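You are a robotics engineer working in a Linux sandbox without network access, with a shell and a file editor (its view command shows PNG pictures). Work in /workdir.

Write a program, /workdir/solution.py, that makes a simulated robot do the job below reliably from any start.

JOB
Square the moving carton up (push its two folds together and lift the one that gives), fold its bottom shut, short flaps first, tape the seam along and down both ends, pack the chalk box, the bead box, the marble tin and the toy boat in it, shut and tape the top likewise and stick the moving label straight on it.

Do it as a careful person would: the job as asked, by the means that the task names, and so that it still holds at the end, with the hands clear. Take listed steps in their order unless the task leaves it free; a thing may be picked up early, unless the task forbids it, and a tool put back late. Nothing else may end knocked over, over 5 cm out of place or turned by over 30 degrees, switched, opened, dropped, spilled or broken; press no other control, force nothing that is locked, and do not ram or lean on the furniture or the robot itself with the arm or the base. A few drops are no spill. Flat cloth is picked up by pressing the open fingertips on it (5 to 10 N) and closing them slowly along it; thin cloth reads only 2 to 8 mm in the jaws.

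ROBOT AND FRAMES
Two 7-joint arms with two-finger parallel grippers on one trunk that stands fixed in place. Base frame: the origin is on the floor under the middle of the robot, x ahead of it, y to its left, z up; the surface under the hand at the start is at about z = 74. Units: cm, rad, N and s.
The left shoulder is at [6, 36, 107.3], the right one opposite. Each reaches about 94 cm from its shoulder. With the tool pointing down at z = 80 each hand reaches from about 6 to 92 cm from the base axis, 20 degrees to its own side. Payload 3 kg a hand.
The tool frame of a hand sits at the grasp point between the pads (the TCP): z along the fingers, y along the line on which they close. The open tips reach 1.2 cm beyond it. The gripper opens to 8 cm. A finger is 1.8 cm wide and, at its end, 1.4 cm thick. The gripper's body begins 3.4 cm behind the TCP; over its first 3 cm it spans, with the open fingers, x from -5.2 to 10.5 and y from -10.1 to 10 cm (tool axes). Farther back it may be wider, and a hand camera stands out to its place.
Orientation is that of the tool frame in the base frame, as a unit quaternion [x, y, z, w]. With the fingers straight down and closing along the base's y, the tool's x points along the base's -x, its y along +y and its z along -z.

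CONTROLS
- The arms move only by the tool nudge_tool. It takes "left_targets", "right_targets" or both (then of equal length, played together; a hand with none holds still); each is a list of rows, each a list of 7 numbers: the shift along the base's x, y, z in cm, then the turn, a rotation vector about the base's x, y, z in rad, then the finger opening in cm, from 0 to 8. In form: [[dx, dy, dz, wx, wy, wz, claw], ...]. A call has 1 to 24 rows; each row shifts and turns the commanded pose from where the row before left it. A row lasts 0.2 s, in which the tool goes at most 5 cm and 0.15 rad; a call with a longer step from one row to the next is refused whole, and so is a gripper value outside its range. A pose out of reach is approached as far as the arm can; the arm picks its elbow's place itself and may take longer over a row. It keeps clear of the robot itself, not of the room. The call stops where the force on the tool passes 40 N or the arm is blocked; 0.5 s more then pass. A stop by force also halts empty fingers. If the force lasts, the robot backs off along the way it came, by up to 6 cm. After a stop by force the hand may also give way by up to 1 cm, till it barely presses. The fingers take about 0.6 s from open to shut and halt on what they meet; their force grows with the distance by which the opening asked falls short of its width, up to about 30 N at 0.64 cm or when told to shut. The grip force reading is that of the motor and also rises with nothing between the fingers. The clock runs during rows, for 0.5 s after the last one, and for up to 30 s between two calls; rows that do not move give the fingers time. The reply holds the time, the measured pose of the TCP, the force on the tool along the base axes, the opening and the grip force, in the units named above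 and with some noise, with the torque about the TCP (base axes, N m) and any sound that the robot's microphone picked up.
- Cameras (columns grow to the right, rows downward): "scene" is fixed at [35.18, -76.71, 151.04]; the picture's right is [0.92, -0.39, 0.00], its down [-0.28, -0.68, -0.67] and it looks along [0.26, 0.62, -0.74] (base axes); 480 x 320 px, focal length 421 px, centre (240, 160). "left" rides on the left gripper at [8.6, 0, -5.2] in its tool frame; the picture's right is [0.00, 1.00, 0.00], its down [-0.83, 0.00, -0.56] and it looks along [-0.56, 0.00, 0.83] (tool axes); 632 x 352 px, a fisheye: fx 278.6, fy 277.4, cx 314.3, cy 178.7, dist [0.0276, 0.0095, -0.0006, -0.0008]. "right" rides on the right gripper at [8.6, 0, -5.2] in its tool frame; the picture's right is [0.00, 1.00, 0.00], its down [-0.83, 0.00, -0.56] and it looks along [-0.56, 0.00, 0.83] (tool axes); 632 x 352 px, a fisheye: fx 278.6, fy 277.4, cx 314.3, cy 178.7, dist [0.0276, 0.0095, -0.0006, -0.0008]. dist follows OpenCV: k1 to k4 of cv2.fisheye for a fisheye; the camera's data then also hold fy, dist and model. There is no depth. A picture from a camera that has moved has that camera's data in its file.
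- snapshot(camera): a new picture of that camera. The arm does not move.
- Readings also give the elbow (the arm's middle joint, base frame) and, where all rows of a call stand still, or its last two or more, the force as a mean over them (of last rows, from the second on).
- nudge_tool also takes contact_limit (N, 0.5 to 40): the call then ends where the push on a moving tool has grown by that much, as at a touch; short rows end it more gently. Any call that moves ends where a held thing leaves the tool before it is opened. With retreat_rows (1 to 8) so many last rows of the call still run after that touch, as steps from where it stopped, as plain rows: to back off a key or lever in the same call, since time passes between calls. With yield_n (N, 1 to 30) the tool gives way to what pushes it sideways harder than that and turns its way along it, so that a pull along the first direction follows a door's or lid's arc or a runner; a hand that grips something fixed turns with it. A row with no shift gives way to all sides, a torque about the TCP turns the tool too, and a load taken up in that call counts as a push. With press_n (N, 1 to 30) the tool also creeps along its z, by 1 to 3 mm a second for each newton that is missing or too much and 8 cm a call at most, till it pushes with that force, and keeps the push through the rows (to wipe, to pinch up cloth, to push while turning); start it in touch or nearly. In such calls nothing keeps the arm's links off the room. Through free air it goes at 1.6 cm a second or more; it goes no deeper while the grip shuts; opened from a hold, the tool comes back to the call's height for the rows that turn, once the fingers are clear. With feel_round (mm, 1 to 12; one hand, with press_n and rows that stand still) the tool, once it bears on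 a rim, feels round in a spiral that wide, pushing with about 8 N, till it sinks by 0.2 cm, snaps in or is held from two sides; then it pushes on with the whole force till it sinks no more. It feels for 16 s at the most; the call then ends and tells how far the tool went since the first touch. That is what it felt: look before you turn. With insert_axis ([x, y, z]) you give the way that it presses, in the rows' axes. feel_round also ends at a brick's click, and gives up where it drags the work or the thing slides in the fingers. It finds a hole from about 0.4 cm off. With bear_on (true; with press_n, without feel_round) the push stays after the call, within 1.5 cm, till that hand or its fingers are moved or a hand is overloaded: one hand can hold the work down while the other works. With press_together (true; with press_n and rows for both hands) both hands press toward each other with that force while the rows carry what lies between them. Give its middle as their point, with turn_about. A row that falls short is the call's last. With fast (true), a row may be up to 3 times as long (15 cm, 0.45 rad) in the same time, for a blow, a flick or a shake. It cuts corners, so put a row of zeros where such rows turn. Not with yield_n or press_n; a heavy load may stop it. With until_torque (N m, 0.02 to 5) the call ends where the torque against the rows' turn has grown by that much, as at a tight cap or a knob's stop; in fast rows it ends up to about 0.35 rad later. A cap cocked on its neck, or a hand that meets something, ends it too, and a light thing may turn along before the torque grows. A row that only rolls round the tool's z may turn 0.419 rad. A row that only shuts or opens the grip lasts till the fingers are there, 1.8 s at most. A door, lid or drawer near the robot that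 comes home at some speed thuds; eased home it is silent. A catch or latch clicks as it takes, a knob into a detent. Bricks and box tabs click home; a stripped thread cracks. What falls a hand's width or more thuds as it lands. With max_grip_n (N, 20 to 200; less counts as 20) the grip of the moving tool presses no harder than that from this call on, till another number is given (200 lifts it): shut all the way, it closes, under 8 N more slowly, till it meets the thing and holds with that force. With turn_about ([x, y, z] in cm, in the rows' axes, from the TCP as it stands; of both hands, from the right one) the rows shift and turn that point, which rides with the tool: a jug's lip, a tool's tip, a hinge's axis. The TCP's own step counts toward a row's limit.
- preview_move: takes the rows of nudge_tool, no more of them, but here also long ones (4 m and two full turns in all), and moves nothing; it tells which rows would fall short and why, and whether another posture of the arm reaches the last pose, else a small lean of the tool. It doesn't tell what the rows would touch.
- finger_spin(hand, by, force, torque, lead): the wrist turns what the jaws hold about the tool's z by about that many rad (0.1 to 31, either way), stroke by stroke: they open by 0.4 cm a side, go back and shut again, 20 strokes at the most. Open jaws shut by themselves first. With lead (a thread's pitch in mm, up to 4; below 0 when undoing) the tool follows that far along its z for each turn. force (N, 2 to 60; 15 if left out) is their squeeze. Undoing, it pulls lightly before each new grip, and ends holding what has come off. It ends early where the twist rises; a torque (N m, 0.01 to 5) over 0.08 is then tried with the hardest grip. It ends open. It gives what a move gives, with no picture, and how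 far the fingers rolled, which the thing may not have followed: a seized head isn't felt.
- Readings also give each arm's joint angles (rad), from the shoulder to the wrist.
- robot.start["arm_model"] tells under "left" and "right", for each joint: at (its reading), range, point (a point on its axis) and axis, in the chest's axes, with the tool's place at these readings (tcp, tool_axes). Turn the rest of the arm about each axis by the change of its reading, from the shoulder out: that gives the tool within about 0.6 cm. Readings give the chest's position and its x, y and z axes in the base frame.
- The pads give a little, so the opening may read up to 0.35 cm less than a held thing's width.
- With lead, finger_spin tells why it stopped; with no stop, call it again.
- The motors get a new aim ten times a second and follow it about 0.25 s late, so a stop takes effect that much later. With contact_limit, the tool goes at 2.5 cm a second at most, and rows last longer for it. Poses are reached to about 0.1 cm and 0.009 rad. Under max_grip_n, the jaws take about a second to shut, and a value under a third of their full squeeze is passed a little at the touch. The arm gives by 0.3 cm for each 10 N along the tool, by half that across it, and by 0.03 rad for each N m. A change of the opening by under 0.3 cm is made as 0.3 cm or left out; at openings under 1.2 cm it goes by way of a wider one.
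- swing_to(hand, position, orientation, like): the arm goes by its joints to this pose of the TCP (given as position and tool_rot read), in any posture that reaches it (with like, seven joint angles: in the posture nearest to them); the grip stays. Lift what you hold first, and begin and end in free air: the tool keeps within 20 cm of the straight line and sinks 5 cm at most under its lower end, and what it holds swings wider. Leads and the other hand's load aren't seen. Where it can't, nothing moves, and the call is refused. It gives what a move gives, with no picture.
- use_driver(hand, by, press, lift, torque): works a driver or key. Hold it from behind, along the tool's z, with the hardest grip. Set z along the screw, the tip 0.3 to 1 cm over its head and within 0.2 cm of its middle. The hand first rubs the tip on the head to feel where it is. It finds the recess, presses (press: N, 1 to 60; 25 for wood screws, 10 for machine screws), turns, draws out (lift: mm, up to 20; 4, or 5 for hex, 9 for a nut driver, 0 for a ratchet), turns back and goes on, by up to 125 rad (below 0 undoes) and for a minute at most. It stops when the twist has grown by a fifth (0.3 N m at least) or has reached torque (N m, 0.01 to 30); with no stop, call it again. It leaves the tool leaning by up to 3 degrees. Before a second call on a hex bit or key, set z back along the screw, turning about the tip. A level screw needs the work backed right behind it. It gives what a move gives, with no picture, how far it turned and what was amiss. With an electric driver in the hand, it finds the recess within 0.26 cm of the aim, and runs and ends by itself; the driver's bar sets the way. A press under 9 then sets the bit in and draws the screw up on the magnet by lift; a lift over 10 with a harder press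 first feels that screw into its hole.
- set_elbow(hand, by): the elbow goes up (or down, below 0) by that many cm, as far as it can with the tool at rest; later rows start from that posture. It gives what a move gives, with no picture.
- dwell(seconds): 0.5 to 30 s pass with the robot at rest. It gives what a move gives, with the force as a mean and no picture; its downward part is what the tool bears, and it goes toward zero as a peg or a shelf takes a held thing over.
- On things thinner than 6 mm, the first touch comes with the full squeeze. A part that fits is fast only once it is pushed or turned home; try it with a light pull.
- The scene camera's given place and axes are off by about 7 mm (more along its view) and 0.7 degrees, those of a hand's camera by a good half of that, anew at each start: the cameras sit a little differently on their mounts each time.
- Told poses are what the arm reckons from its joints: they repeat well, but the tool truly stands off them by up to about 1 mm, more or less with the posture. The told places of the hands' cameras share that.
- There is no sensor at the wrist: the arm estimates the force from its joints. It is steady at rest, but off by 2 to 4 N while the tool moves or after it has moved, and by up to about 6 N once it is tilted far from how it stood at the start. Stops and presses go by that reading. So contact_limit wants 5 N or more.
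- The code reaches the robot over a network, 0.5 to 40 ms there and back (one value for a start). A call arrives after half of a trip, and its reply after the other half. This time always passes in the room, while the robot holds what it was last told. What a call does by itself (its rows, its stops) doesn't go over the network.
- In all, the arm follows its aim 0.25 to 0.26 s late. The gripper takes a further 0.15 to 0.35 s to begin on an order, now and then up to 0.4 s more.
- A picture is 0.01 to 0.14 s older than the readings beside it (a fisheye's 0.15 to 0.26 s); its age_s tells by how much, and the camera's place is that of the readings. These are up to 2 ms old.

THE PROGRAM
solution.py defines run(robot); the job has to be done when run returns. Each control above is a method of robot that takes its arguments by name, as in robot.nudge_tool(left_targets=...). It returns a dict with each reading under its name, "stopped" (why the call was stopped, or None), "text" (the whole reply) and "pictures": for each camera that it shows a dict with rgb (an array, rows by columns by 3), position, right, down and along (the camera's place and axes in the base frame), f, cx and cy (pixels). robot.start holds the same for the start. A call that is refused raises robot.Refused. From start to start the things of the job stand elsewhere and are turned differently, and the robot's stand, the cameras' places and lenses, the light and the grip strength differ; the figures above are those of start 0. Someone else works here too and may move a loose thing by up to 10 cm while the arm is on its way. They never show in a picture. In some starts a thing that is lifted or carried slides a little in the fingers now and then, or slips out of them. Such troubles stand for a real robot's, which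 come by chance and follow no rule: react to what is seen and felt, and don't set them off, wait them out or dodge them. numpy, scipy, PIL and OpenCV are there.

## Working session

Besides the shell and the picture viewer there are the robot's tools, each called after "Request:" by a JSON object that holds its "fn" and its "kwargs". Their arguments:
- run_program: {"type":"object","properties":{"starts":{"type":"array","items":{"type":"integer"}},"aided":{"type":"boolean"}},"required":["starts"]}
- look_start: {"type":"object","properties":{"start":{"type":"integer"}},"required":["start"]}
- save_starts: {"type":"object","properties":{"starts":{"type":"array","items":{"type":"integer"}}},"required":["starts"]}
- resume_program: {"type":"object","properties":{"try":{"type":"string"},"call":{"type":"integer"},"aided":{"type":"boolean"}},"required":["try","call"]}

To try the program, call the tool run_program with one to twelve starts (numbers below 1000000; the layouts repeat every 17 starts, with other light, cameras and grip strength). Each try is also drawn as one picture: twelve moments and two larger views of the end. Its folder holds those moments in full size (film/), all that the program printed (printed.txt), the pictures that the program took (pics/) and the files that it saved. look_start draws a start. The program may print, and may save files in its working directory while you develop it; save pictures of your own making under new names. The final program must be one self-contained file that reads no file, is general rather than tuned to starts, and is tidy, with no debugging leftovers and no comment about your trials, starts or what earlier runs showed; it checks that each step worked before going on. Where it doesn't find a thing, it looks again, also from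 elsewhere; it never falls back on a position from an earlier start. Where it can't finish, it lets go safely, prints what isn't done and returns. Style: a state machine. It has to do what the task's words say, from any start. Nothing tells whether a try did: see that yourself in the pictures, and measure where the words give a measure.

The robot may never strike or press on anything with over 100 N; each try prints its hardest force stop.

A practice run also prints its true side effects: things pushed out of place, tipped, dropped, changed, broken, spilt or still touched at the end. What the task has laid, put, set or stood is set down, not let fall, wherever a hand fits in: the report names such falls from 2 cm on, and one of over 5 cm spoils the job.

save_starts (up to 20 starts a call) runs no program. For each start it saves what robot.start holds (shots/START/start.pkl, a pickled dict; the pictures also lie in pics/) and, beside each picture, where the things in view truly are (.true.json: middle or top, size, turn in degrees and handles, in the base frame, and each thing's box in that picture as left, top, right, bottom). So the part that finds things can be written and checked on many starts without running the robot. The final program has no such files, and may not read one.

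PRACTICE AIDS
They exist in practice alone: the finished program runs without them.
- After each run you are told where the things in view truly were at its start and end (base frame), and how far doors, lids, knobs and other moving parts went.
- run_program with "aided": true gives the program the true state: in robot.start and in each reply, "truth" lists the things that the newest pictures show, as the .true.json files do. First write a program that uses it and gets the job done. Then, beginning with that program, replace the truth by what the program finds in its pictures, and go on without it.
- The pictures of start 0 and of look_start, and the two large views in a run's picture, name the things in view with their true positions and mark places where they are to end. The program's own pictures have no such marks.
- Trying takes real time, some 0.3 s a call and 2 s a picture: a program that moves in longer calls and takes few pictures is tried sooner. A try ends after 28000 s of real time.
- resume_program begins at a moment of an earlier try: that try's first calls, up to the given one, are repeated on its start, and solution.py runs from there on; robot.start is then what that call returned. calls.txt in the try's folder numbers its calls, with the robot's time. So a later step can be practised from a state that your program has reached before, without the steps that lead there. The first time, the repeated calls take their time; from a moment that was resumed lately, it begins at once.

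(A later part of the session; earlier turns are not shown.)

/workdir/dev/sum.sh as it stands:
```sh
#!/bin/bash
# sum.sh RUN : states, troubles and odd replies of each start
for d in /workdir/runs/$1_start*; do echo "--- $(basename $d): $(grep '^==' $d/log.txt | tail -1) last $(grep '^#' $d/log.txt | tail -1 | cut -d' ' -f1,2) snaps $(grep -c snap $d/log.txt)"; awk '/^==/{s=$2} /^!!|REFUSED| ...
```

Request:
{"fn": "run_program", "kwargs": {"starts": [43,44,45,46,47,48,49,50], "aided": true}}

```text
start 43: the program ran to its end; ended at 530 s after 363 calls; force stops 3, the hardest at 40 N; side effects: carton back top is still touched; carton front top is still touched; tape gun is still touched; picture: runs/061_start43/film.png
truly, at the start (base frame, cm): moving carton middle [51.9, -3.8, 74.2], turned -13.0 degrees; chalk box middle [47.4, 18.8, 76.4], turned -3.0 degrees; moving carton inside top [50.9, -8.1, 81.8], turned -13.0 degrees; bead box middle [68.4, 27.4, 76.8], turned -3.0 degrees; marble tin middle [58.2, 27.0, 76.8], turned -90.0 degrees; toy boat middle [63.0, 18.4, 77.0], turned -4.0 degrees; moving label middle [66.9, -53.0, 82.6], turned -90.0 degrees; moving carton left top flap middle [50.4, 5.3, 74.8], turned to 0.0 degrees (shut 90.0, open 0.0); small yellow play board middle [56.9, 28.4, 74.5], turned -90.0 degrees; moving carton front top flap middle [53.9, 4.9, 74.2], turned to 0.0 degrees (shut 90.0, open 0.0); red tape gun middle [59.6, -36.8, 78.0], turned 0.0 degrees; moving carton left wall middle [48.5, -3.0, 74.8], turned to 2.0 degrees (shut 90.0, open 0.0); moving carton back bottom flap middle [64.5, -15.8, 75.1], turned to 0.0 degrees (shut 90.0, open 0.0); moving carton back top flap middle [68.5, 1.5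, 75.1], turned to 0.0 degrees (shut 90.0, open 0.0); moving carton back wall middle [66.5, -7.1, 75.1], turned to 178.0 degrees (shut 90.0, open 0.0); moving carton front bottom flap middle [49.9, -12.4, 74.2], turned to 0.0 degrees (shut 90.0, open 0.0)
truly, at the end (base frame, cm): moving carton middle [64.3, -7.3, 79.2], turned -60.0 degrees; marble tin middle [60.8, -18.2, 76.5], turned -106.0 degrees; toy boat middle [58.7, -11.1, 78.9], turned 31.0 degrees; moving label middle [66.9, -53.0, 82.6], turned -90.0 degrees; moving carton left top flap middle [54.2, -4.9, 84.0], turned to 89.3 degrees (shut 90.0, open 0.0); red tape gun middle [73.8, -39.4, 100.2], turned 122.0 degrees; moving carton front top flap middle [61.1, -9.1, 85.4], turned to 73.1 degrees (shut 90.0, open 0.0); moving carton back top flap middle [54.4, -13.7, 85.6], turned to 69.4 degrees (shut 90.0, open 0.0); moving carton left wall middle [52.2, -1.7, 79.2], turned to 87.5 degrees (shut 90.0, open 0.0); moving carton back wall middle [51.3, -15.5, 79.2], turned to 92.5 degrees (shut 90.0, open 0.0); moving carton right top flap middle [61.3, -17.9, 84.0], turned to 89.1 degrees (shut 90.0, open 0.0); moving carton front bottom flap middle [61.0, -9.2, 74.2], turned to 90.0 degrees (shut 90.0, open 0.0); moving carton right bottom flap middle [61.3, -17.9, 74.5], turned to 89.7 degrees (shut 90.0, open 0.0); moving carton right wall middle [63.3, -21.1, 79.2], turned to 87.5 degrees (shut 90.0, open 0.0); label feeder middle [69.5, -53.0, 78.8], turned -90.0 degrees; small brown play board middle [59.9, -45.3, 74.5], turned -90.0 degrees
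truly, parts that move: moving carton left top flap turns from 90 (shut) to 0 (open) degrees: 0 at the start, -121.6 to 106.9 on the way, 89.3 at the end; moving carton front top flap turns from 90 (shut) to 0 (open) degrees: 0 at the start, -121 to 86.8 on the way, 73.1 at the end; moving carton left wall turns from 90 (shut) to 0 (open) degrees: 2 at the start, 2 to 105.6 on the way, 87.5 at the end; moving carton back bottom flap turns from 90 (shut) to 0 (open) degrees: 0 at the start, -25.5 to 90.3 on the way, 90 at the end; moving carton back top flap turns from 90 (shut) to 0 (open) degrees: 0 at the start, -126.6 to 87.7 on the way, 69.4 at the end; moving carton back wall turns from 90 (shut) to 0 (open) degrees: 178 at the start, 74.4 to 178 on the way, 92.5 at the end; moving carton front bottom flap turns from 90 (shut) to 0 (open) degrees: 0 at the start, -25.2 to 90.2 on the way, 90 at the end; moving carton left bottom flap turns from 90 (shut) to 0 (open) degrees: 0 at the start, 0 to 93 on the way, 89.7 at the end
In take_toy: the marble tin is not between the fingers
In tape: a move ended early (stopped in row 6 (right hand): the force on the tool passed its limit at 40 N (the readings are from after the stop); the commanded pose is now the measured one)
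In tape: a move ended early (stopped in row 6 (right hand): the force on the tool passed its limit at 40 N (the readings are from after the stop); the commanded pose is now the measured one)
In tape: a move ended early (stopped in row 6 (right hand): the force on the tool passed its limit at 40 N (the readings are from after the stop); the commanded pose is now the measured one)

start 44: the program ran to its end; ended at 607 s after 436 calls; force stops 3, the hardest at 40 N; side effects: carton front top is still touched; tape gun is still touched; picture: runs/061_start44/film.png
truly, at the start (base frame, cm): moving carton middle [66.1, 11.4, 74.2], turned -84.0 degrees; chalk box middle [54.6, 59.0, 76.4], turned -103.0 degrees; moving carton inside top [61.6, 10.9, 81.8], turned -84.0 degrees; bead box middle [59.3, 36.8, 76.8], turned -103.0 degrees; marble tin middle [60.8, 46.9, 76.8], turned 170.0 degrees; toy boat middle [51.4, 43.8, 77.0], turned -104.0 degrees; moving label middle [72.9, -40.4, 82.6], turned -86.0 degrees; moving carton back bottom flap middle [58.8, -4.5, 75.1], turned to 0.0 degrees (shut 90.0, open 0.0); moving carton back wall middle [67.7, -3.5, 75.1], turned to 178.0 degrees (shut 90.0, open 0.0); small yellow play board middle [62.4, 47.9, 74.5], turned 170.0 degrees; red tape gun middle [64.5, -24.6, 78.0], turned 4.0 degrees; moving carton front bottom flap middle [57.2, 10.4, 74.2], turned to 0.0 degrees (shut 90.0, open 0.0); moving carton left bottom flap middle [57.3, 14.0, 74.8], turned to 0.0 degrees (shut 90.0, open 0.0); moving carton back top flap middle [76.5, -2.6, 75.1], turned to 0.0 degrees (shut 90.0, open 0.0); moving carton left wall middle [65.7, 14.9, 74.8], turned to 2.0 degrees (shut 90.0, open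 0.0); small brown play board middle [65.3, -33.1, 74.5], turned -86.0 degrees
truly, at the end (base frame, cm): moving carton middle [62.0, 3.7, 79.2], turned -51.0 degrees; bead box middle [51.6, 4.0, 76.4], turned -139.0 degrees; marble tin middle [60.5, -7.5, 76.5], turned 164.0 degrees; toy boat middle [56.1, -1.6, 78.9], turned -141.0 degrees; moving label middle [72.9, -40.4, 82.6], turned -86.0 degrees; moving carton left top flap middle [51.7, 4.4, 84.0], turned to 88.8 degrees (shut 90.0, open 0.0); red tape gun middle [75.7, -26.3, 100.4], turned 129.0 degrees; moving carton front top flap middle [59.7, 1.8, 86.6], turned to 52.2 degrees (shut 90.0, open 0.0); moving carton left wall middle [49.2, 7.3, 79.2], turned to 87.4 degrees (shut 90.0, open 0.0); moving carton left bottom flap middle [51.7, 4.4, 74.5], turned to 89.7 degrees (shut 90.0, open 0.0); moving carton front bottom flap middle [59.0, 1.3, 74.2], turned to 90.0 degrees (shut 90.0, open 0.0); moving carton back wall middle [50.5, -6.5, 79.2], turned to 92.6 degrees (shut 90.0, open 0.0); moving carton right top flap middle [60.8, -7.2, 84.2], turned to 85.2 degrees (shut 90.0, open 0.0); moving carton back top flap middle [47.7, -8.7, 85.6], turned to -70.1 degrees (shut 90.0, open 0.0); moving carton right bottom flap middle [60.8, -7.2, 74.5], turned to 89.7 degrees (shut 90.0, open 0.0); moving carton right wall middle [63.3, -10.1, 79.2], turned to 87.4 degrees (shut 90.0, open 0.0)
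truly, parts that move: moving carton back bottom flap turns from 90 (shut) to 0 (open) degrees: 0 at the start, -25.3 to 90.3 on the way, 90 at the end; moving carton back wall turns from 90 (shut) to 0 (open) degrees: 178 at the start, 79.3 to 178 on the way, 92.6 at the end; moving carton front bottom flap turns from 90 (shut) to 0 (open) degrees: 0 at the start, -25.4 to 90.3 on the way, 90 at the end; moving carton left bottom flap turns from 90 (shut) to 0 (open) degrees: 0 at the start, -1.4 to 92.5 on the way, 89.7 at the end; moving carton back top flap turns from 90 (shut) to 0 (open) degrees: 0 at the start, -127.8 to 4.1 on the way, -70.1 at the end; moving carton left wall turns from 90 (shut) to 0 (open) degrees: 2 at the start, 2 to 100.7 on the way, 87.4 at the end; moving carton front top flap turns from 90 (shut) to 0 (open) degrees: 0 at the start, -125.1 to 80.7 on the way, 52.2 at the end; moving carton left top flap turns from 90 (shut) to 0 (open) degrees: 0 at the start, -122.2 to 108.3 on the way, 88.8 at the end
In open_up: the carton did not stay open
In spread: the left arm finds no way
In spread: the left arm finds no way
In take_toy: the marble tin is not between the fingers
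In tape: a move ended early (stopped in row 6 (right hand): the force on the tool passed its limit at 40 N (the readings are from after the stop); the commanded pose is now the measured one)
In tape: a move ended early (stopped in row 6 (right hand): the force on the tool passed its limit at 40 N (the readings are from after the stop); the commanded pose is now the measured one)
In tape: a move ended early (stopped in row 6 (right hand): the force on the tool passed its limit at 40 N (the readings are from after the stop); the commanded pose is now the measured one)

start 45: the program ran to its end; ended at 537 s after 366 calls; force stops 3, the hardest at 40 N; side effects: carton back top is still touched; carton front top is still touched; tape gun is still touched; picture: runs/061_start45/film.png
truly, at the start (base frame, cm): moving carton middle [61.1, -1.1, 74.2], turned -90.0 degrees; chalk box middle [52.5, 17.3, 76.4], turned -3.0 degrees; moving carton inside top [56.6, -1.1, 81.8], turned -90.0 degrees; bead box middle [73.5, 26.0, 76.8], turned -3.0 degrees; marble tin middle [63.3, 25.6, 76.8], turned -90.0 degrees; toy boat middle [68.1, 17.0, 77.0], turned -4.0 degrees; moving label middle [68.7, -52.0, 82.6], turned -93.0 degrees; moving carton back bottom flap middle [52.1, -16.1, 75.1], turned to 0.0 degrees (shut 90.0, open 0.0); moving carton back wall middle [61.0, -16.1, 75.1], turned to 178.0 degrees (shut 90.0, open 0.0); small yellow play board middle [62.0, 27.0, 74.5], turned -90.0 degrees; moving carton front bottom flap middle [52.2, -1.1, 74.2], turned to 0.0 degrees (shut 90.0, open 0.0); moving carton left bottom flap middle [52.6, 2.4, 74.8], turned to 0.0 degrees (shut 90.0, open 0.0); moving carton back top flap middle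 [69.9, -16.2, 75.1], turned to 0.0 degrees (shut 90.0, open 0.0); red tape gun middle [62.3, -35.4, 78.0], turned -3.0 degrees; moving carton left wall middle [61.1, 2.4, 74.8], turned to 2.0 degrees (shut 90.0, open 0.0); moving carton front top flap middle [69.9, -1.2, 74.2], turned to 0.0 degrees (shut 90.0, open 0.0)
truly, at the end (base frame, cm): moving carton middle [64.5, -6.2, 79.2], turned -60.0 degrees; marble tin middle [61.0, -17.1, 76.5], turned -106.0 degrees; toy boat middle [59.2, -9.4, 78.9], turned 31.0 degrees; moving label middle [68.7, -52.0, 82.6], turned -93.0 degrees; moving carton left top flap middle [54.5, -3.8, 84.0], turned to 89.2 degrees (shut 90.0, open 0.0); red tape gun middle [74.0, -37.5, 100.2], turned 122.0 degrees; moving carton front top flap middle [61.4, -8.0, 85.4], turned to 72.7 degrees (shut 90.0, open 0.0); moving carton left wall middle [52.4, -0.6, 79.2], turned to 87.5 degrees (shut 90.0, open 0.0); moving carton back top flap middle [54.7, -12.6, 85.6], turned to 70.5 degrees (shut 90.0, open 0.0); moving carton back wall middle [51.5, -14.4, 79.2], turned to 92.5 degrees (shut 90.0, open 0.0); moving carton right top flap middle [61.6, -16.8, 84.0], turned to 89.2 degrees (shut 90.0, open 0.0); moving carton front bottom flap middle [61.2, -8.1, 74.2], turned to 90.0 degrees (shut 90.0, open 0.0); moving carton right bottom flap middle [61.6, -16.8, 74.5], turned to 89.7 degrees (shut 90.0, open 0.0); moving carton right wall middle [63.6, -20.0, 79.2], turned to 87.5 degrees (shut 90.0, open 0.0); label feeder middle [71.3, -52.2, 78.8], turned -93.0 degrees; small brown play board middle [62.1, -43.9, 74.5], turned -93.0 degrees
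truly, parts that move: moving carton back bottom flap turns from 90 (shut) to 0 (open) degrees: 0 at the start, -25.4 to 90.3 on the way, 90 at the end; moving carton back wall turns from 90 (shut) to 0 (open) degrees: 178 at the start, 74.5 to 178 on the way, 92.5 at the end; moving carton front bottom flap turns from 90 (shut) to 0 (open) degrees: 0 at the start, -25.1 to 90 on the way, 90 at the end; moving carton left bottom flap turns from 90 (shut) to 0 (open) degrees: 0 at the start, 0 to 92.2 on the way, 89.7 at the end; moving carton back top flap turns from 90 (shut) to 0 (open) degrees: 0 at the start, -127.4 to 87.3 on the way, 70.5 at the end; moving carton left wall turns from 90 (shut) to 0 (open) degrees: 2 at the start, 2 to 105.5 on the way, 87.5 at the end; moving carton front top flap turns from 90 (shut) to 0 (open) degrees: 0 at the start, -121.3 to 86.3 on the way, 72.7 at the end; moving carton left top flap turns from 90 (shut) to 0 (open) degrees: 0 at the start, -120.4 to 105.4 on the way, 89.2 at the end
In take_toy: a move ended early (stopped in row 4 (left hand): the held thing left the tool; the commanded pose is now the measured one)
In tape: a move ended early (stopped in row 6 (right hand): the force on the tool passed its limit at 40 N (the readings are from after the stop); the commanded pose is now the measured one)
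In tape: a move ended early (stopped in row 6 (right hand): the force on the tool passed its limit at 40 N (the readings are from after the stop); the commanded pose is now the measured one)
In tape: a move ended early (stopped in row 6 (right hand): the force on the tool passed its limit at 40 N (the readings are from after the stop); the commanded pose is now the measured one)

start 46: the program ran to its end; ended at 387 s after 256 calls; force stops 2, the hardest at 46 N; side effects: carton back bottom is still touched; tape gun is still touched; picture: runs/061_start46/film.png
truly, at the start (base frame, cm): moving carton middle [56.5, 1.3, 74.2], turned -95.0 degrees; chalk box middle [52.5, 22.3, 76.4], turned -3.0 degrees; moving carton inside top [52.0, 1.7, 81.8], turned -95.0 degrees; bead box middle [73.5, 31.0, 76.8], turned -3.0 degrees; marble tin middle [63.3, 30.6, 76.8], turned -90.0 degrees; toy boat middle [68.1, 22.0, 77.0], turned -4.0 degrees; moving label middle [70.0, -49.1, 82.6], turned -88.0 degrees; moving carton back wall middle [55.1, -13.7, 75.1], turned to 178.0 degrees (shut 90.0, open 0.0); moving carton back top flap middle [64.0, -14.5, 75.1], turned to 0.0 degrees (shut 90.0, open 0.0); moving carton back bottom flap middle [46.3, -12.9, 75.1], turned to 0.0 degrees (shut 90.0, open 0.0); red tape gun middle [62.3, -32.9, 78.0], turned 2.0 degrees; small yellow play board middle [62.0, 32.0, 74.5], turned -90.0 degrees; moving carton front top flap middle [65.3, 0.5, 74.2], turned to 0.0 degrees (shut 90.0, open 0.0); moving carton left bottom flap middle [48.3, 5.5, 74.8], turned to 0.0 degrees (shut 90.0, open 0.0); moving carton left wall middle [56.8, 4.8, 74.8], turned to 2.0 degrees (shut 90.0, open 0.0); moving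 carton left top flap middle [65.2, 4.0, 74.8], turned to 0.0 degrees (shut 90.0, open 0.0)
truly, at the end (base frame, cm): moving carton middle [43.3, -16.4, 86.6], turned -54.0 degrees; chalk box middle [52.5, 22.3, 76.4], turned -3.0 degrees; moving carton inside top [49.6, -11.8, 91.1], turned -54.0 degrees; bead box middle [73.5, 31.0, 76.8], turned -3.0 degrees; marble tin middle [63.3, 30.6, 76.8], turned -90.0 degrees; toy boat middle [68.1, 22.0, 77.0], turned -4.0 degrees; moving label middle [69.9, -49.2, 82.6], turned -87.0 degrees; moving carton back bottom flap middle [53.1, -10.1, 91.8], turned to 87.5 degrees (shut 90.0, open 0.0); moving carton left bottom flap middle [45.3, -6.2, 91.3], turned to 89.4 degrees (shut 90.0, open 0.0); red tape gun middle [59.8, -24.7, 107.1], turned -102.0 degrees; moving carton back wall middle [56.2, -7.9, 86.6], turned to 92.6 degrees (shut 90.0, open 0.0); moving carton left wall middle [43.2, -3.0, 86.6], turned to 87.4 degrees (shut 90.0, open 0.0); moving carton front bottom flap middle [45.4, -14.8, 94.5], turned to 42.3 degrees (shut 90.0, open 0.0); moving carton right bottom flap middle [54.2, -18.0, 91.3], turned to 89.6 degrees (shut 90.0, open 0.0); moving carton left top flap middle [43.2, -3.1, 78.1], turned to 1.2 degrees (shut 90.0, open 0.0); moving carton right wall middle [56.3, -21.2, 86.6], turned to 87.4 degrees (shut 90.0, open 0.0)
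truly, parts that move: moving carton back wall turns from 90 (shut) to 0 (open) degrees: 178 at the start, 76.9 to 178 on the way, 92.6 at the end; moving carton back top flap turns from 90 (shut) to 0 (open) degrees: 0 at the start, -6.7 to 12.5 on the way, 5.9 at the end; moving carton back bottom flap turns from 90 (shut) to 0 (open) degrees: 0 at the start, -25.1 to 87.8 on the way, 87.5 at the end; moving carton front top flap turns from 90 (shut) to 0 (open) degrees: 0 at the start, -6.3 to 2 on the way, -5.9 at the end; moving carton left bottom flap turns from 90 (shut) to 0 (open) degrees: 0 at the start, -1.4 to 92.3 on the way, 89.4 at the end; moving carton left wall turns from 90 (shut) to 0 (open) degrees: 2 at the start, 2 to 103.1 on the way, 87.4 at the end; moving carton left top flap turns from 90 (shut) to 0 (open) degrees: 0 at the start, 0 to 1.3 on the way, 1.2 at the end; moving carton front bottom flap turns from 90 (shut) to 0 (open) degrees: 0 at the start, -47.3 to 90.3 on the way, 42.3 at the end
In open_up: the carton did not stay open
In fold_long: a move ended early (stopped in row 3 (left hand): the force on the tool passed its limit at 42 N (the readings are from after the stop); the commanded pose is now the measured one)
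In fold_long: a move ended early (stopped in row 8 (right hand): the force on the tool passed its limit at 46 N (the readings are from after the stop); the commanded pose is now the measured one)
In tape: the right hand felt nothing where it should
In tape: the right hand felt nothing where it should
In tape: the right hand felt nothing where it should

start 47: the program ran to its end; ended at 580 s after 399 calls; force stops 3, the hardest at 40 N; side effects: carton back top is still touched; carton front top is still touched; tape gun is still touched; picture: runs/061_start47/film.png
truly, at the start (base frame, cm): moving carton middle [62.3, 4.7, 74.2], turned -114.0 degrees; chalk box middle [50.0, 27.3, 76.4], turned -3.0 degrees; moving carton inside top [58.3, 6.6, 81.8], turned -114.0 degrees; bead box middle [71.0, 35.9, 76.8], turned -3.0 degrees; marble tin middle [60.8, 35.6, 76.8], turned -90.0 degrees; toy boat middle [65.6, 26.9, 77.0], turned -4.0 degrees; moving label middle [72.4, -49.0, 82.6], turned -82.0 degrees; moving carton back top flap middle [64.3, -12.6, 75.1], turned to 0.0 degrees (shut 90.0, open 0.0); moving carton back wall middle [56.2, -9.0, 75.1], turned to 178.0 degrees (shut 90.0, open 0.0); red tape gun middle [63.1, -33.8, 78.0], turned 8.0 degrees; moving carton back bottom flap middle [48.1, -5.3, 75.1], turned to 0.0 degrees (shut 90.0, open 0.0); moving carton front top flap middle [70.4, 1.1, 74.2], turned to 0.0 degrees (shut 90.0, open 0.0); moving carton left top flap middle [71.5, 4.5, 74.8], turned to 0.0 degrees (shut 90.0, open 0.0); moving carton left wall middle [63.8, 7.9, 74.8], turned to 2.0 degrees (shut 90.0, open 0.0); small yellow play board middle [59.5, 37.0, 74.5], turned -90.0 degrees; moving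 carton front bottom flap middle [54.2, 8.4, 74.2], turned to 0.0 degrees (shut 90.0, open 0.0)
truly, at the end (base frame, cm): moving carton middle [63.6, 1.2, 79.2], turned -52.0 degrees; marble tin middle [61.9, -10.0, 76.5], turned -98.0 degrees; moving label middle [72.2, -49.3, 82.6], turned -82.0 degrees; moving carton left top flap middle [53.4, 2.2, 84.0], turned to 89.3 degrees (shut 90.0, open 0.0); red tape gun middle [75.3, -25.3, 101.5], turned 135.0 degrees; moving carton front top flap middle [60.7, -1.1, 85.3], turned to 74.8 degrees (shut 90.0, open 0.0); moving carton back top flap middle [54.8, -6.5, 85.5], turned to 71.8 degrees (shut 90.0, open 0.0); moving carton left wall middle [50.9, 5.1, 79.2], turned to 87.5 degrees (shut 90.0, open 0.0); moving carton back wall middle [51.9, -8.7, 79.2], turned to 92.5 degrees (shut 90.0, open 0.0); moving carton right top flap middle [62.2, -9.7, 84.0], turned to 89.2 degrees (shut 90.0, open 0.0); moving carton front bottom flap middle [60.6, -1.1, 74.2], turned to 90.0 degrees (shut 90.0, open 0.0); moving carton right bottom flap middle [62.2, -9.7, 74.5], turned to 89.7 degrees (shut 90.0, open 0.0); moving carton right wall middle [64.6, -12.6, 79.2], turned to 87.5 degrees (shut 90.0, open 0.0); label feeder middle [74.8, -48.9, 78.8], turned -82.0 degrees; small brown play board middle [64.3, -42.4, 74.5], turned -82.0 degrees; small yellow play board middle [59.5, 37.0, 74.5], turned -90.0 degrees
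truly, parts that move: moving carton back top flap turns from 90 (shut) to 0 (open) degrees: 0 at the start, -125.2 to 87.1 on the way, 71.8 at the end; moving carton back wall turns from 90 (shut) to 0 (open) degrees: 178 at the start, 82.6 to 178 on the way, 92.5 at the end; moving carton back bottom flap turns from 90 (shut) to 0 (open) degrees: 0 at the start, -25.8 to 90.4 on the way, 90 at the end; moving carton front top flap turns from 90 (shut) to 0 (open) degrees: 0 at the start, -122.3 to 87.7 on the way, 74.8 at the end; moving carton left top flap turns from 90 (shut) to 0 (open) degrees: 0 at the start, -122.7 to 106.2 on the way, 89.3 at the end; moving carton left wall turns from 90 (shut) to 0 (open) degrees: 2 at the start, 2 to 97.4 on the way, 87.5 at the end; moving carton front bottom flap turns from 90 (shut) to 0 (open) degrees: 0 at the start, -25 to 90 on the way, 90 at the end; moving carton left bottom flap turns from 90 (shut) to 0 (open) degrees: 0 at the start, -1.5 to 92.2 on the way, 89.7 at the end
In open_up: the carton did not stay open
In take_gun: a move ended early (out of reach)
In tape: a move ended early (stopped in row 7 (right hand): the force on the tool passed its limit at 40 N (the readings are from after the stop); the commanded pose is now the measured one)
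In tape: a move ended early (stopped in row 7 (right hand): the force on the tool passed its limit at 40 N (the readings are from after the stop); the commanded pose is now the measured one)
In tape: a move ended early (stopped in row 8 (right hand): the force on the tool passed its limit at 40 N (the readings are from after the stop); the commanded pose is now the measured one)

start 48: the program ran to its end; ended at 320 s after 216 calls; force stops 0; side effects: tape gun is still touched; carton front bottom is still touched; picture: runs/061_start48/film.png
truly, at the start (base frame, cm): moving carton middle [60.6, -2.2, 74.2], turned -93.0 degrees; chalk box middle [52.5, 17.3, 76.4], turned -3.0 degrees; moving carton inside top [56.1, -2.0, 81.8], turned -93.0 degrees; bead box middle [73.5, 26.0, 76.8], turned -3.0 degrees; marble tin middle [63.3, 25.6, 76.8], turned -90.0 degrees; toy boat middle [68.1, 17.0, 77.0], turned -4.0 degrees; moving label middle [70.8, -53.3, 82.6], turned -94.0 degrees; moving carton back bottom flap middle [50.8, -16.7, 75.1], turned to 0.0 degrees (shut 90.0, open 0.0); moving carton back wall middle [59.7, -17.2, 75.1], turned to 178.0 degrees (shut 90.0, open 0.0); small yellow play board middle [62.0, 27.0, 74.5], turned -90.0 degrees; moving carton front bottom flap middle [51.7, -1.7, 74.2], turned to 0.0 degrees (shut 90.0, open 0.0); moving carton back top flap middle [68.6, -17.7, 75.1], turned to 0.0 degrees (shut 90.0, open 0.0); red tape gun middle [64.9, -36.5, 78.0], turned -4.0 degrees; moving carton left bottom flap middle [52.3, 1.8, 74.8], turned to 0.0 degrees (shut 90.0, open 0.0); moving carton left wall middle [60.8, 1.3, 74.8], turned to 2.0 degrees (shut 90.0, open 0.0); moving carton front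 top flap middle [69.4, -2.7, 74.2], turned to 0.0 degrees (shut 90.0, open 0.0)
truly, at the end (base frame, cm): moving carton middle [52.7, 14.4, 95.9], turned -154.0 degrees; chalk box middle [53.0, 22.5, 76.4], turned -3.0 degrees; moving carton inside top [55.3, 6.5, 92.7], turned -154.0 degrees; bead box middle [73.9, 30.0, 76.8], turned -5.0 degrees; marble tin middle [63.7, 29.9, 76.8], turned -92.0 degrees; toy boat middle [68.2, 21.2, 77.0], turned -6.0 degrees; moving label middle [70.8, -53.3, 82.6], turned -94.0 degrees; moving carton back bottom flap middle [56.8, 0.5, 91.0], turned to 38.3 degrees (shut 90.0, open 0.0); red tape gun middle [72.6, -37.7, 103.5], turned 154.0 degrees; moving carton right bottom flap middle [48.9, 3.0, 95.3], turned to 88.6 degrees (shut 90.0, open 0.0); moving carton front bottom flap middle [55.9, 8.3, 96.4], turned to 80.0 degrees (shut 90.0, open 0.0); moving carton left bottom flap middle [61.4, 9.4, 90.7], turned to 89.4 degrees (shut 90.0, open 0.0); moving carton back wall middle [52.6, 4.0, 84.6], turned to 92.6 degrees (shut 90.0, open 0.0); moving carton right wall middle [43.2, 4.5, 94.0], turned to 87.4 degrees (shut 90.0, open 0.0); moving carton left wall middle [62.2, 13.8, 86.6], turned to 87.4 degrees (shut 90.0, open 0.0); moving carton right top flap middle [38.7, 9.9, 89.1], turned to 1.0 degrees (shut 90.0, open 0.0)
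truly, parts that move: moving carton back bottom flap turns from 90 (shut) to 0 (open) degrees: 0 at the start, -26.6 to 83.3 on the way, 38.3 at the end; moving carton back wall turns from 90 (shut) to 0 (open) degrees: 178 at the start, 87.6 to 178 on the way, 92.6 at the end; moving carton front bottom flap turns from 90 (shut) to 0 (open) degrees: 0 at the start, -24.8 to 90 on the way, 80 at the end; moving carton back top flap turns from 90 (shut) to 0 (open) degrees: 0 at the start, -1.2 to 5 on the way, 2.8 at the end; moving carton left bottom flap turns from 90 (shut) to 0 (open) degrees: 0 at the start, -0.6 to 92.5 on the way, 89.4 at the end; moving carton left wall turns from 90 (shut) to 0 (open) degrees: 2 at the start, 2 to 92.4 on the way, 87.4 at the end; moving carton front top flap turns from 90 (shut) to 0 (open) degrees: 0 at the start, -0.6 to 9.2 on the way, 0.7 at the end; moving carton left top flap turns from 90 (shut) to 0 (open) degrees: 0 at the start, -1.4 to 0 on the way, -1.2 at the end
In open_up: the carton did not stay open
In open_up: the carton did not stay open
In take_gun: the right arm was stopped on its way
In tape: the right hand felt nothing where it should
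In tape: the tape gun is not seen in the hand
In tape: the tape gun is not seen in the hand

start 49: the program ran to its end; ended at 294 s after 197 calls; force stops 0; side effects: carton back bottom is still touched; tape gun is still touched; picture: runs/061_start49/film.png
truly, at the start (base frame, cm): moving carton middle [61.0, 2.5, 74.2], turned -90.0 degrees; chalk box middle [51.3, 43.5, 76.4], turned -89.0 degrees; moving carton inside top [56.5, 2.5, 81.8], turned -90.0 degrees; bead box middle [61.5, 23.2, 76.8], turned -89.0 degrees; marble tin middle [60.4, 33.3, 76.8], turned -176.0 degrees; toy boat middle [52.1, 27.9, 77.0], turned -90.0 degrees; moving label middle [71.2, -46.3, 82.6], turned -86.0 degrees; moving carton back bottom flap middle [52.1, -12.5, 75.1], turned to 0.0 degrees (shut 90.0, open 0.0); moving carton right bottom flap middle [52.5, -16.0, 74.4], turned to -0.0 degrees (shut 90.0, open 0.0); moving carton back wall middle [61.0, -12.5, 75.1], turned to 178.0 degrees (shut 90.0, open 0.0); moving carton right wall middle [61.0, -16.0, 74.4], turned to 2.0 degrees (shut 90.0, open 0.0); red tape gun middle [62.8, -30.6, 78.0], turned 4.0 degrees; moving carton back top flap middle [69.9, -12.5, 75.1], turned to 0.0 degrees (shut 90.0, open 0.0); moving carton front bottom flap middle [52.1, 2.5, 74.2], turned to 0.0 degrees (shut 90.0, open 0.0); moving carton left bottom flap middle [52.5, 6.0, 74.8], turned to 0.0 degrees (shut 90.0, open 0.0); small yellow play board middle [61.7, 34.7, 74.5], turned -176.0 degrees
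truly, at the end (base frame, cm): moving carton middle [51.7, -12.0, 86.6], turned -51.0 degrees; chalk box middle [52.2, 45.9, 76.4], turned -91.0 degrees; moving carton inside top [57.6, -7.1, 91.1], turned -51.0 degrees; bead box middle [61.4, 25.2, 76.8], turned -92.0 degrees; marble tin middle [60.8, 35.4, 76.8], turned -178.0 degrees; toy boat middle [52.3, 30.3, 77.0], turned -92.0 degrees; moving label middle [71.2, -46.3, 82.6], turned -86.0 degrees; moving carton left bottom flap middle [52.9, -1.3, 91.3], turned to 89.7 degrees (shut 90.0, open 0.0); moving carton back bottom flap middle [60.5, -4.5, 91.7], turned to 89.9 degrees (shut 90.0, open 0.0); red tape gun middle [76.7, -32.1, 103.7], turned 156.0 degrees; moving carton back wall middle [63.5, -2.1, 86.6], turned to 89.4 degrees (shut 90.0, open 0.0); moving carton left wall middle [50.5, 1.6, 86.6], turned to 90.6 degrees (shut 90.0, open 0.0); moving carton front bottom flap middle [54.6, -9.6, 91.7], turned to 89.8 degrees (shut 90.0, open 0.0); moving carton right bottom flap middle [62.2, -12.8, 91.3], turned to 89.7 degrees (shut 90.0, open 0.0); moving carton left top flap middle [50.5, 1.6, 78.1], turned to 0.0 degrees (shut 90.0, open 0.0); moving carton right wall middle [64.7, -15.7, 86.6], turned to 90.6 degrees (shut 90.0, open 0.0)
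truly, parts that move: moving carton back bottom flap turns from 90 (shut) to 0 (open) degrees: 0 at the start, -25.8 to 90 on the way, 89.9 at the end; moving carton right bottom flap turns from 90 (shut) to 0 (open) degrees: -0 at the start, -1.4 to 93.2 on the way, 89.7 at the end; moving carton back wall turns from 90 (shut) to 0 (open) degrees: 178 at the start, 74.7 to 178 on the way, 89.4 at the end; moving carton right wall turns from 90 (shut) to 0 (open) degrees: 2 at the start, 2 to 105.3 on the way, 90.6 at the end; moving carton back top flap turns from 90 (shut) to 0 (open) degrees: 0 at the start, -0.6 to 4.8 on the way, 2 at the end; moving carton front bottom flap turns from 90 (shut) to 0 (open) degrees: 0 at the start, -24.8 to 90.3 on the way, 89.8 at the end; moving carton left bottom flap turns from 90 (shut) to 0 (open) degrees: 0 at the start, -1.3 to 92 on the way, 89.7 at the end; moving carton left wall turns from 90 (shut) to 0 (open) degrees: 2 at the start, 2 to 105.3 on the way, 90.6 at the end
In open_up: the carton did not stay open
In tape: the right hand felt nothing where it should
In tape: the right hand felt nothing where it should
In tape: the tape gun is not seen in the hand

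start 50: the program ran to its end; ended at 176 s after 126 calls; force stops 0; side effects: tape gun on the floor; carton back bottom is still touched; carton front bottom is still touched; picture: runs/061_start50/film.png
truly, at the start (base frame, cm): moving carton middle [56.6, 13.8, 74.2], turned -81.0 degrees; chalk box middle [52.4, 35.1, 76.4], turned -3.0 degrees; moving carton inside top [52.1, 13.1, 81.8], turned -81.0 degrees; bead box middle [73.3, 44.0, 76.8], turned -3.0 degrees; marble tin middle [63.1, 43.5, 76.8], turned -90.0 degrees; toy boat middle [68.0, 35.0, 77.0], turned -4.0 degrees; moving label middle [69.0, -36.6, 82.6], turned -90.0 degrees; moving carton back bottom flap middle [50.1, -2.4, 75.1], turned to 0.0 degrees (shut 90.0, open 0.0); small yellow play board middle [61.8, 44.9, 74.5], turned -90.0 degrees; moving carton left bottom flap middle [47.6, 16.0, 74.8], turned to 0.0 degrees (shut 90.0, open 0.0); moving carton left wall middle [56.0, 17.3, 74.8], turned to 2.0 degrees (shut 90.0, open 0.0); moving carton back wall middle [58.9, -1.0, 75.1], turned to 178.0 degrees (shut 90.0, open 0.0); moving carton front bottom flap middle [47.8, 12.5, 74.2], turned to 0.0 degrees (shut 90.0, open 0.0); moving carton left top flap middle [64.4, 18.6, 74.8], turned to 0.0 degrees (shut 90.0, open 0.0); red tape gun middle [61.8, -20.3, 78.0], turned 0.0 degrees; moving carton back top flap middle [67.6, 0.4, 75.1], turned to 0.0 degrees (shut 90.0, open 0.0)
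truly, at the end (base frame, cm): moving carton middle [51.4, -2.4, 86.7], turned -46.0 degrees; chalk box middle [50.8, 44.7, 76.4], turned -5.0 degrees; moving carton inside top [56.9, 3.0, 91.1], turned -46.0 degrees; bead box middle [73.3, 44.0, 76.8], turned -3.0 degrees; marble tin middle [63.1, 43.5, 76.8], turned -90.0 degrees; toy boat middle [68.0, 35.0, 77.0], turned -4.0 degrees; moving label middle [69.0, -36.6, 82.6], turned -90.0 degrees; moving carton left bottom flap middle [51.9, 7.9, 91.3], turned to 89.6 degrees (shut 90.0, open 0.0); moving carton back bottom flap middle [60.2, 5.2, 92.3], turned to 81.4 degrees (shut 90.0, open 0.0); moving carton left wall middle [49.3, 10.7, 86.6], turned to 87.4 degrees (shut 90.0, open 0.0); moving carton front bottom flap middle [54.2, 0.3, 91.9], turned to 87.5 degrees (shut 90.0, open 0.0); moving carton back wall middle [62.8, 7.9, 86.6], turned to 92.6 degrees (shut 90.0, open 0.0); moving carton right bottom flap middle [62.4, -2.4, 91.4], turned to 89.5 degrees (shut 90.0, open 0.0); moving carton left top flap middle [49.3, 10.7, 78.1], turned to 0.0 degrees (shut 90.0, open 0.0); moving carton back top flap middle [62.7, 7.7, 77.8], turned to 3.0 degrees (shut 90.0, open 0.0); moving carton front top flap middle [51.4, -2.4, 77.8], turned to 0.2 degrees (shut 90.0, open 0.0)
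truly, parts that move: moving carton back bottom flap turns from 90 (shut) to 0 (open) degrees: 0 at the start, -25.7 to 82.1 on the way, 81.4 at the end; moving carton left bottom flap turns from 90 (shut) to 0 (open) degrees: 0 at the start, -1.4 to 92.5 on the way, 89.6 at the end; moving carton left wall turns from 90 (shut) to 0 (open) degrees: 2 at the start, 2 to 101.9 on the way, 87.4 at the end; moving carton back wall turns from 90 (shut) to 0 (open) degrees: 178 at the start, 78.1 to 178 on the way, 92.6 at the end; moving carton front bottom flap turns from 90 (shut) to 0 (open) degrees: 0 at the start, -25.1 to 90 on the way, 87.5 at the end; moving carton left top flap turns from 90 (shut) to 0 (open) degrees: 0 at the start, 0 to 0 on the way, 0 at the end; moving carton back top flap turns from 90 (shut) to 0 (open) degrees: 0 at the start, -1.3 to 3.6 on the way, 3 at the end; moving carton front top flap turns from 90 (shut) to 0 (open) degrees: 0 at the start, -0.4 to 9 on the way, 0.2 at the end
In take_gun: the tape gun is not seen in the hand
In take_gun: the tape gun is not in view
In take_gun: the tape gun is not in view
```

```bash
cd /workdir; dev/sum.sh 061 9 | cut -c1-170
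```

```text
--- 061_start43: == tape 359 525s last #363 530s snaps 1
  take_toy: !! In take_toy: the marble tin is not between the fingers
  tape: #354 517s R[75.2 -41.8 90.2] F[-1.2 2.3 -3.6] o2.2 stopped in row 6 (right hand): the force on the tool passed its limit at 40 N
  tape: !! In tape: a move ended early (stopped in row 6 (right hand): the force on the tool passed its limit at 40 N
  tape: #358 522s R[75.3 -41.8 90.1] F[-1.9 1.1 -3.8] o2.2 stopped in row 6 (right hand): the force on the tool passed its limit at 40 N
  tape: !! In tape: a move ended early (stopped in row 6 (right hand): the force on the tool passed its limit at 40 N
  tape: #362 528s R[75.2 -41.8 90.1] F[-1.5 1.9 -4.4] o2.2 stopped in row 6 (right hand): the force on the tool passed its limit at 40 N
  tape: !! In tape: a move ended early (stopped in row 6 (right hand): the force on the tool passed its limit at 40 N
--- 061_start44: == tape 420 602s last #424 607s snaps 1
  open_up: !! In open_up: the carton did not stay open
  spread: REFUSED swing_to it found no way there; nothing moved
  spread: REFUSED swing_to it found no way there; nothing moved
  spread: REFUSED swing_to it found no way there; nothing moved
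  spread: REFUSED swing_to it found no way there; nothing moved
  spread: REFUSED swing_to it found no way there; nothing moved
  spread: REFUSED swing_to it found no way there; nothing moved
  spread: !! In spread: the left arm finds no way
  spread: REFUSED swing_to it found no way there; nothing moved
--- 061_start45: == tape 362 532s last #366 537s snaps 1
  take_toy: #223 351s L[52.6 20.2 87.1] F[0.7 0.7 0.4] o0.0 stopped in row 4 (left hand): the held thing left the tool; the commanded pose is now the measured one
  take_toy: !! In take_toy: a move ended early (stopped in row 4 (left hand): the held thing left the tool; the commanded pose is now the measured one)
  tape: #357 524s R[75.6 -40.2 90.1] F[2.0 -1.2 -1.4] o2.2 stopped in row 6 (right hand): the force on the tool passed its limit at 40 N
  tape: !! In tape: a move ended early (stopped in row 6 (right hand): the force on the tool passed its limit at 40 N
  tape: #361 530s R[75.6 -40.1 90.0] F[-0.4 -0.4 2.1] o2.2 stopped in row 6 (right hand): the force on the tool passed its limit at 40 N
  tape: !! In tape: a move ended early (stopped in row 6 (right hand): the force on the tool passed its limit at 40 N
  tape: #365 535s R[75.6 -40.0 90.1] F[0.2 -2.2 -1.9] o2.2 stopped in row 6 (right hand): the force on the tool passed its limit at 40 N
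  tape: !! In tape: a move ended early (stopped in row 6 (right hand): the force on the tool passed its limit at 40 N
--- 061_start46: == tape 225 346s last #255 387s snaps 0
  open_up: !! In open_up: the carton did not stay open
  fold_long: #106 170s L[53.6 -2.5 95.9] F[-0.4 0.5 9.2] o8.0 stopped in row 3 (left hand): the force on the tool passed its limit at 42 N
  fold_long: !! In fold_long: a move ended early (stopped in row 3 (left hand): the force on the tool passed its limit at 42 N
  fold_long: REFUSED swing_to it found no way there; nothing moved
  fold_long: #123 197s R[48.9 -22.6 100.4] F[-2.5 -4.3 11.7] o0.0 stopped in row 8 (right hand): the force on the tool passed its limit at 46 N
  fold_long: !! In fold_long: a move ended early (stopped in row 8 (right hand): the force on the tool passed its limit at 46 N
  tape: !! In tape: the right hand felt nothing where it should
  tape: !! In tape: the right hand felt nothing where it should
  tape: !! In tape: the right hand felt nothing where it should
--- 061_start47: == tape 383 562s last #397 580s snaps 3
  open_up: !! In open_up: the carton did not stay open
  pack_toy: #286 427s L[60.8 -10.4 79.5] F[1.8 1.3 0.5] o5.2 stopped in row 14 (left hand): the force on the tool changed by as much as was asked; the commanded pose now 
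  take_gun: #349 511s R[54.7 -36.8 86.1] F[-0.1 0.7 -0.4] o7.0 right hand out of reach: row 8 (row 8: joint 2, 7 at its end; short by 0.1 cm and 0.14 rad)
  take_gun: !! In take_gun: a move ended early (out of reach)
  take_gun: #350 512s R[54.0 -38.4 89.9] F[-0.1 0.7 -1.1] o7.0 right hand out of reach: row 3 (row 3: joint 2, 7 at its end; short by 0.9 cm and 0.017 rad)
  take_gun: REFUSED swing_to it found no way there; nothing moved
  tape: REFUSED swing_to it found no way there; nothing moved
  tape: #369 542s R[80.2 -31.1 88.6] F[0.8 1.1 -3.9] o2.2 stopped in row 7 (right hand): the force on the tool passed its limit at 40 N
  tape: !! In tape: a move ended early (stopped in row 7 (right hand): the force on the tool passed its limit at 40 N
--- 061_start48: == tape 213 318s last #216 320s snaps 1
  open_up: !! In open_up: the carton did not stay open
  open_up: !! In open_up: the carton did not stay open
  take_gun: #151 231s sw R[60.0 -37.9 91.2] F[-1.7 0.6 -0.6] o0.0 stopped (right hand): the held thing left the tool; the commanded pose is now the measured one
  take_gun: !! In take_gun: the right arm was stopped on its way
  tape: !! In tape: the right hand felt nothing where it should
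  tape: !! In tape: the tape gun is not seen in the hand
  tape: !! In tape: the tape gun is not seen in the hand
--- 061_start49: == tape 193 286s last #197 294s snaps 2
  open_up: !! In open_up: the carton did not stay open
  tape: !! In tape: the right hand felt nothing where it should
  tape: !! In tape: the right hand felt nothing where it should
  tape: !! In tape: the tape gun is not seen in the hand
--- 061_start50: == take_gun 116 170s last #126 176s snaps 0
  take_gun: !! In take_gun: the tape gun is not seen in the hand
  take_gun: #107 165s R[49.3 -22.0 102.0] F[1.2 0.4 0.1] o7.0 heard: thud, thud
  take_gun: !! In take_gun: the tape gun is not in view
  take_gun: !! In take_gun: the tape gun is not in view
```

```bash
cd /workdir && for s in 43 44 48 49; do echo "--$s"; awk '/^== open_up/{p=1} /^== stand_up/{exit} p' runs/061_start$s/log.txt | grep '^#\|   A\|^!!\|^==\|fit' | sed 's/ q\[[^]]*\]//g; s/ o[0-9.]*//g' | cut -c1-130 | awk '/fit/{printf "%s;",$0; f=1; next} {if(f)print ""; f=0; print}' | sed 's/   fit//g' | head -${N:-24}; done
```

```text
--43
==pen_up 33 47s
#34 50s L[46.5 11.3 76.8] F[0.5 -2.1 1.4] R[46.5 -28.7 77.4] F[-0.4 0.9 0.5] 
#35 52s L[46.4 10.7 75.4] F[1.4 -1.2 -3.4] R[46.5 -28.1 75.9] F[-1.0 -1.9 -1.5] 
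#36 56s L[46.6 10.7 75.4] F[-0.4 27.3 3.0] R[46.5 -28.0 76.8] F[0.0 -28.5 1.3] 
#37 62s L[46.4 10.8 75.6] F[1.2 0.1 -2.3] R[46.4 -27.5 80.3] F[-0.4 0.2 -0.8] 
#38 63s L[46.4 11.4 75.4] F[-1.3 -2.4 -1.3] R[46.5 -28.7 78.5] F[-1.7 -1.0 -0.6] 
#39 67s L[46.4 10.6 75.6] F[0.1 4.6 -3.0] R[46.5 -27.3 77.9] F[-0.1 -6.5 -0.1] 
#40 72s L[52.8 1.4 76.2] F[0.1 -0.2 -1.0] R[52.9 -28.3 87.0] F[0.8 -3.1 -0.5] 
#41 73s L[52.8 1.6 76.2] F[-0.4 -0.6 -5.7] R[52.9 -26.9 87.4] F[0.7 -1.6 -0.5] 
#42 77s L[52.9 1.6 76.2] F[0.7 4.3 -2.1] R[52.8 -23.4 87.5] F[0.5 -6.3 -0.1] 
#43 79s L[52.8 5.6 75.7] F[-0.8 -2.8 -2.1] R[52.8 -29.9 83.3] F[0.4 0.0 -1.0] 
#44 81s L[54.1 10.2 105.9] F[0.6 -2.3 -4.3] R[52.8 -35.9 109.4] F[0.5 -0.5 -0.9] 
 [53.6 2.8 -89.4 3.3] 0.41; [53.6 2.8 -89.5 23.5] 0.77; [53.6 2.7 -89.4 40.3] 0.86;
   A bw=134 lw=46 False [49.4, -8.7, 81.8]
--44
==pen_up 31 40s
#32 42s L[51.9 25.5 77.0] F[-0.4 1.4 0.2] R[52.2 -14.7 77.4] F[0.6 -0.8 2.3] 
#33 44s L[52.0 24.8 75.4] F[-3.4 0.7 -0.6] R[52.2 -14.1 75.9] F[-1.0 -0.2 0.3] 
#34 48s L[52.0 24.7 75.4] F[-3.8 23.9 2.0] R[52.3 -14.0 76.5] F[0.3 -21.6 -0.4] 
#35 54s L[52.0 24.9 75.7] F[-1.8 2.8 0.1] R[52.2 -13.6 80.4] F[0.2 -0.3 0.4] 
#36 55s L[51.9 25.6 75.5] F[-3.0 1.0 -1.5] R[52.2 -14.7 78.5] F[-0.2 0.1 1.0] 
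#37 59s L[52.0 24.8 75.6] F[-1.3 6.9 0.1] R[52.3 -13.3 77.9] F[-0.1 -5.6 0.7] 
#38 64s L[52.8 17.3 76.3] F[1.2 5.3 -1.2] R[53.0 -11.2 87.4] F[-0.7 -0.5 0.6] 
#39 68s L[52.9 17.4 76.2] F[0.4 9.1 -1.1] R[53.0 -7.8 87.5] F[0.0 -6.8 1.6] 
#40 70s L[52.8 20.7 75.8] F[-0.2 -1.6 -0.9] R[53.1 -15.0 83.3] F[-1.5 -0.9 2.0] 
#41 72s L[54.0 25.6 106.0] F[-2.3 2.2 -0.7] R[53.1 -21.0 109.3] F[0.5 -0.1 0.9] 
 [53.5 18.8 -88.8 3.5] 0.39; [53.4 18.8 -88.8 23.3] 0.81; [53.1 18.7 -88.9 42.6] 0.74;
   A bw=138 lw=42 False [49.4, 7.2, 81.8]
!! Inpen_up: the carton did not staypen
#43 74s L[54.0 24.8 110.9] F[-1.6 1.1 -2.0] R[53.1 -21.5 114.3] F[-0.1 0.4 0.2] 
== check_flat 43 74s
#46 76s L[53.5 19.3 99.2] F[-2.3 2.2 1.1] R[54.1 -18.7 99.2] F[-0.4 0.1 1.9] 
 [53.7 18.5 -89.3 -12.0] 0.52; [53.8 18.4 -89.2 41.5] 0.80; [53.9 18.4 -89.2 41.8] 0.80; [62.3 47.9 79.7] 0.54;
   A bw=138 lw=42 False [49.4, 7.2, 81.8]
--48
==pen_up 31 40s
#32 42s L[50.9 12.8 76.9] F[-0.4 0.2 1.4] R[50.4 -27.5 77.4] F[-0.9 0.4 -0.1] 
#33 44s L[50.9 12.1 75.4] F[-1.3 1.0 1.3] R[50.5 -26.8 75.9] F[-0.5 0.8 0.2] 
#34 48s L[51.0 11.9 75.4] F[-2.3 25.0 5.8] R[50.5 -26.8 76.7] F[-0.6 -23.0 0.7] 
#35 54s L[50.9 12.2 75.7] F[-1.3 -0.3 -0.3] R[50.5 -26.3 80.3] F[-0.6 1.3 -1.4] 
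#36 55s L[50.9 12.9 75.5] F[-0.4 -1.5 0.3] R[50.5 -27.5 78.5] F[-0.7 -0.1 -0.7] 
#37 59s L[50.9 12.0 75.5] F[-0.7 5.9 0.0] R[50.5 -26.1 78.0] F[0.4 -5.3 0.3] 
#38 64s L[52.7 1.5 76.3] F[0.3 4.3 -1.9] R[52.4 -27.9 87.3] F[-1.0 -1.2 0.0] 
#39 65s L[52.6 1.5 76.3] F[0.0 2.8 -2.4] R[52.3 -27.1 87.5] F[-0.9 -1.7 -0.7] 
#40 68s L[52.8 1.9 76.3] F[-0.9 13.6 -1.2] R[52.4 -23.9 87.6] F[-0.8 -12.7 0.3] 
#41 71s L[52.7 6.3 75.8] F[-0.4 -1.4 -0.1] R[52.3 -29.6 83.4] F[-0.9 -0.7 -0.4] 
#42 73s L[54.0 10.5 105.9] F[-0.8 -0.1 0.8] R[52.3 -35.5 109.4] F[-0.9 0.6 -0.2] 
 [53.1 5.3 -89.0 4.7] 0.42; [53.0 5.2 -89.0 23.5] 0.88; [52.5 5.2 -89.2 42.0] 0.71;
   A bw=146 lw=34 False [48.8, -6.1, 81.8]
!! Inpen_up: the carton did not staypen
#44 75s L[54.0 9.6 111.0] F[0.2 -0.1 1.4] R[52.2 -36.0 114.4] F[0.1 0.3 -0.7] 
== check_flat 44 75s
#47 77s L[53.0 5.8 99.2] F[-0.1 -0.1 0.7] R[53.5 -32.3 99.3] F[-0.3 0.4 0.1] 
 [53.3 4.9 -89.9 -2.7] 0.42; [53.5 4.9 -90.0 34.7] 0.77; [53.4 4.8 -89.9 35.5] 0.73; [62.5 28.7 -2.1] 0.81;
   A bw=146 lw=34 False [48.8, -6.1, 81.8]
== place_flat 49 77s
#51 78s L[53.5 -2.6 89.8] F[-1.1 -0.8 -1.7] 
#52 81s sw R[53.5 -24.6 89.8] F[-0.1 -1.0 -0.6] 
#53 82s R[53.5 -24.6 89.9] F[0.0 -0.6 -0.7] 
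--49
==pen_up 34 46s
#35 48s L[49.9 17.5 76.8] F[0.8 1.4 0.7] R[50.2 -22.7 77.4] F[0.7 -0.5 0.5] 
#36 50s L[49.9 16.9 75.4] F[1.1 4.2 0.1] R[50.2 -22.0 75.9] F[0.2 -0.3 -0.2] 
#37 54s L[50.0 16.8 75.4] F[-0.4 26.8 4.6] R[50.3 -22.0 76.7] F[1.0 -24.1 1.2] 
#38 60s L[50.0 16.9 75.6] F[0.0 2.0 0.0] R[50.3 -21.5 80.4] F[1.1 0.8 -1.1] 
#39 61s L[49.9 17.6 75.5] F[2.9 0.3 0.1] R[50.2 -22.6 78.5] F[-0.4 0.8 0.1] 
#40 65s L[49.9 16.8 75.5] F[-0.1 12.6 -0.8] R[50.3 -21.3 78.0] F[-0.4 -5.6 0.7] 
#41 70s L[52.7 6.4 76.2] F[0.8 4.2 -2.9] R[53.1 -23.5 87.0] F[1.8 -1.3 0.0] 
#42 71s L[52.8 6.5 76.2] F[-1.0 4.9 -4.5] R[53.0 -22.1 87.5] F[0.8 -1.4 0.7] 
#43 75s L[52.8 6.6 76.2] F[-0.5 8.4 -4.2] R[53.1 -18.6 87.6] F[0.2 -5.1 -0.8] 
#44 78s L[52.7 11.2 75.7] F[-0.2 1.6 0.3] R[53.1 -24.5 83.4] F[3.3 1.1 -0.1] 
#45 80s L[53.9 15.4 106.0] F[0.1 2.4 -0.3] R[53.1 -30.6 109.3] F[2.2 0.3 0.0] 
 [53.9 8.1 -89.2 3.1] 0.40; [53.9 8.1 -89.2 23.5] 0.76; [53.7 8.0 -89.3 42.4] 0.75;
   A bw=134 lw=46 rw=46 False [49.5, -3.5, 81.8]
!! Inpen_up: the carton did not staypen
#47 81s L[54.0 14.5 110.9] F[1.3 3.7 0.5] R[53.1 -31.0 114.4] F[0.9 0.0 0.9] 
== check_flat 47 81s
#50 83s L[53.8 8.5 99.1] F[0.3 1.6 0.2] R[54.4 -29.4 99.3] F[1.2 0.6 0.1] 
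 [53.9 7.8 -89.0 -19.0] 0.48; [53.7 7.7 -89.3 44.5] 0.69; [53.9 7.6 -89.3 45.9] 0.78; [62.2 36.8 -88.3] 0.37; [62.4 37.0 -88.9] 0.37; [60.9 35.7 -83.9] 0.30;
#53 84s L[49.9 11.4 103.2] F[1.1 0.9 -2.4] R[50.4 -26.5 103.2] F[0.9 0.4 -2.0] 
 [53.6 8.1 -89.8 -7.7] 0.44; [53.9 8.0 -89.1 43.7] 0.81; [53.7 7.9 -89.0 44.8] 0.85; [61.7 36.9 -88.3] 0.78;
   A bw=134 lw=46 rw=46 False [49.5, -3.5, 81.8]
```

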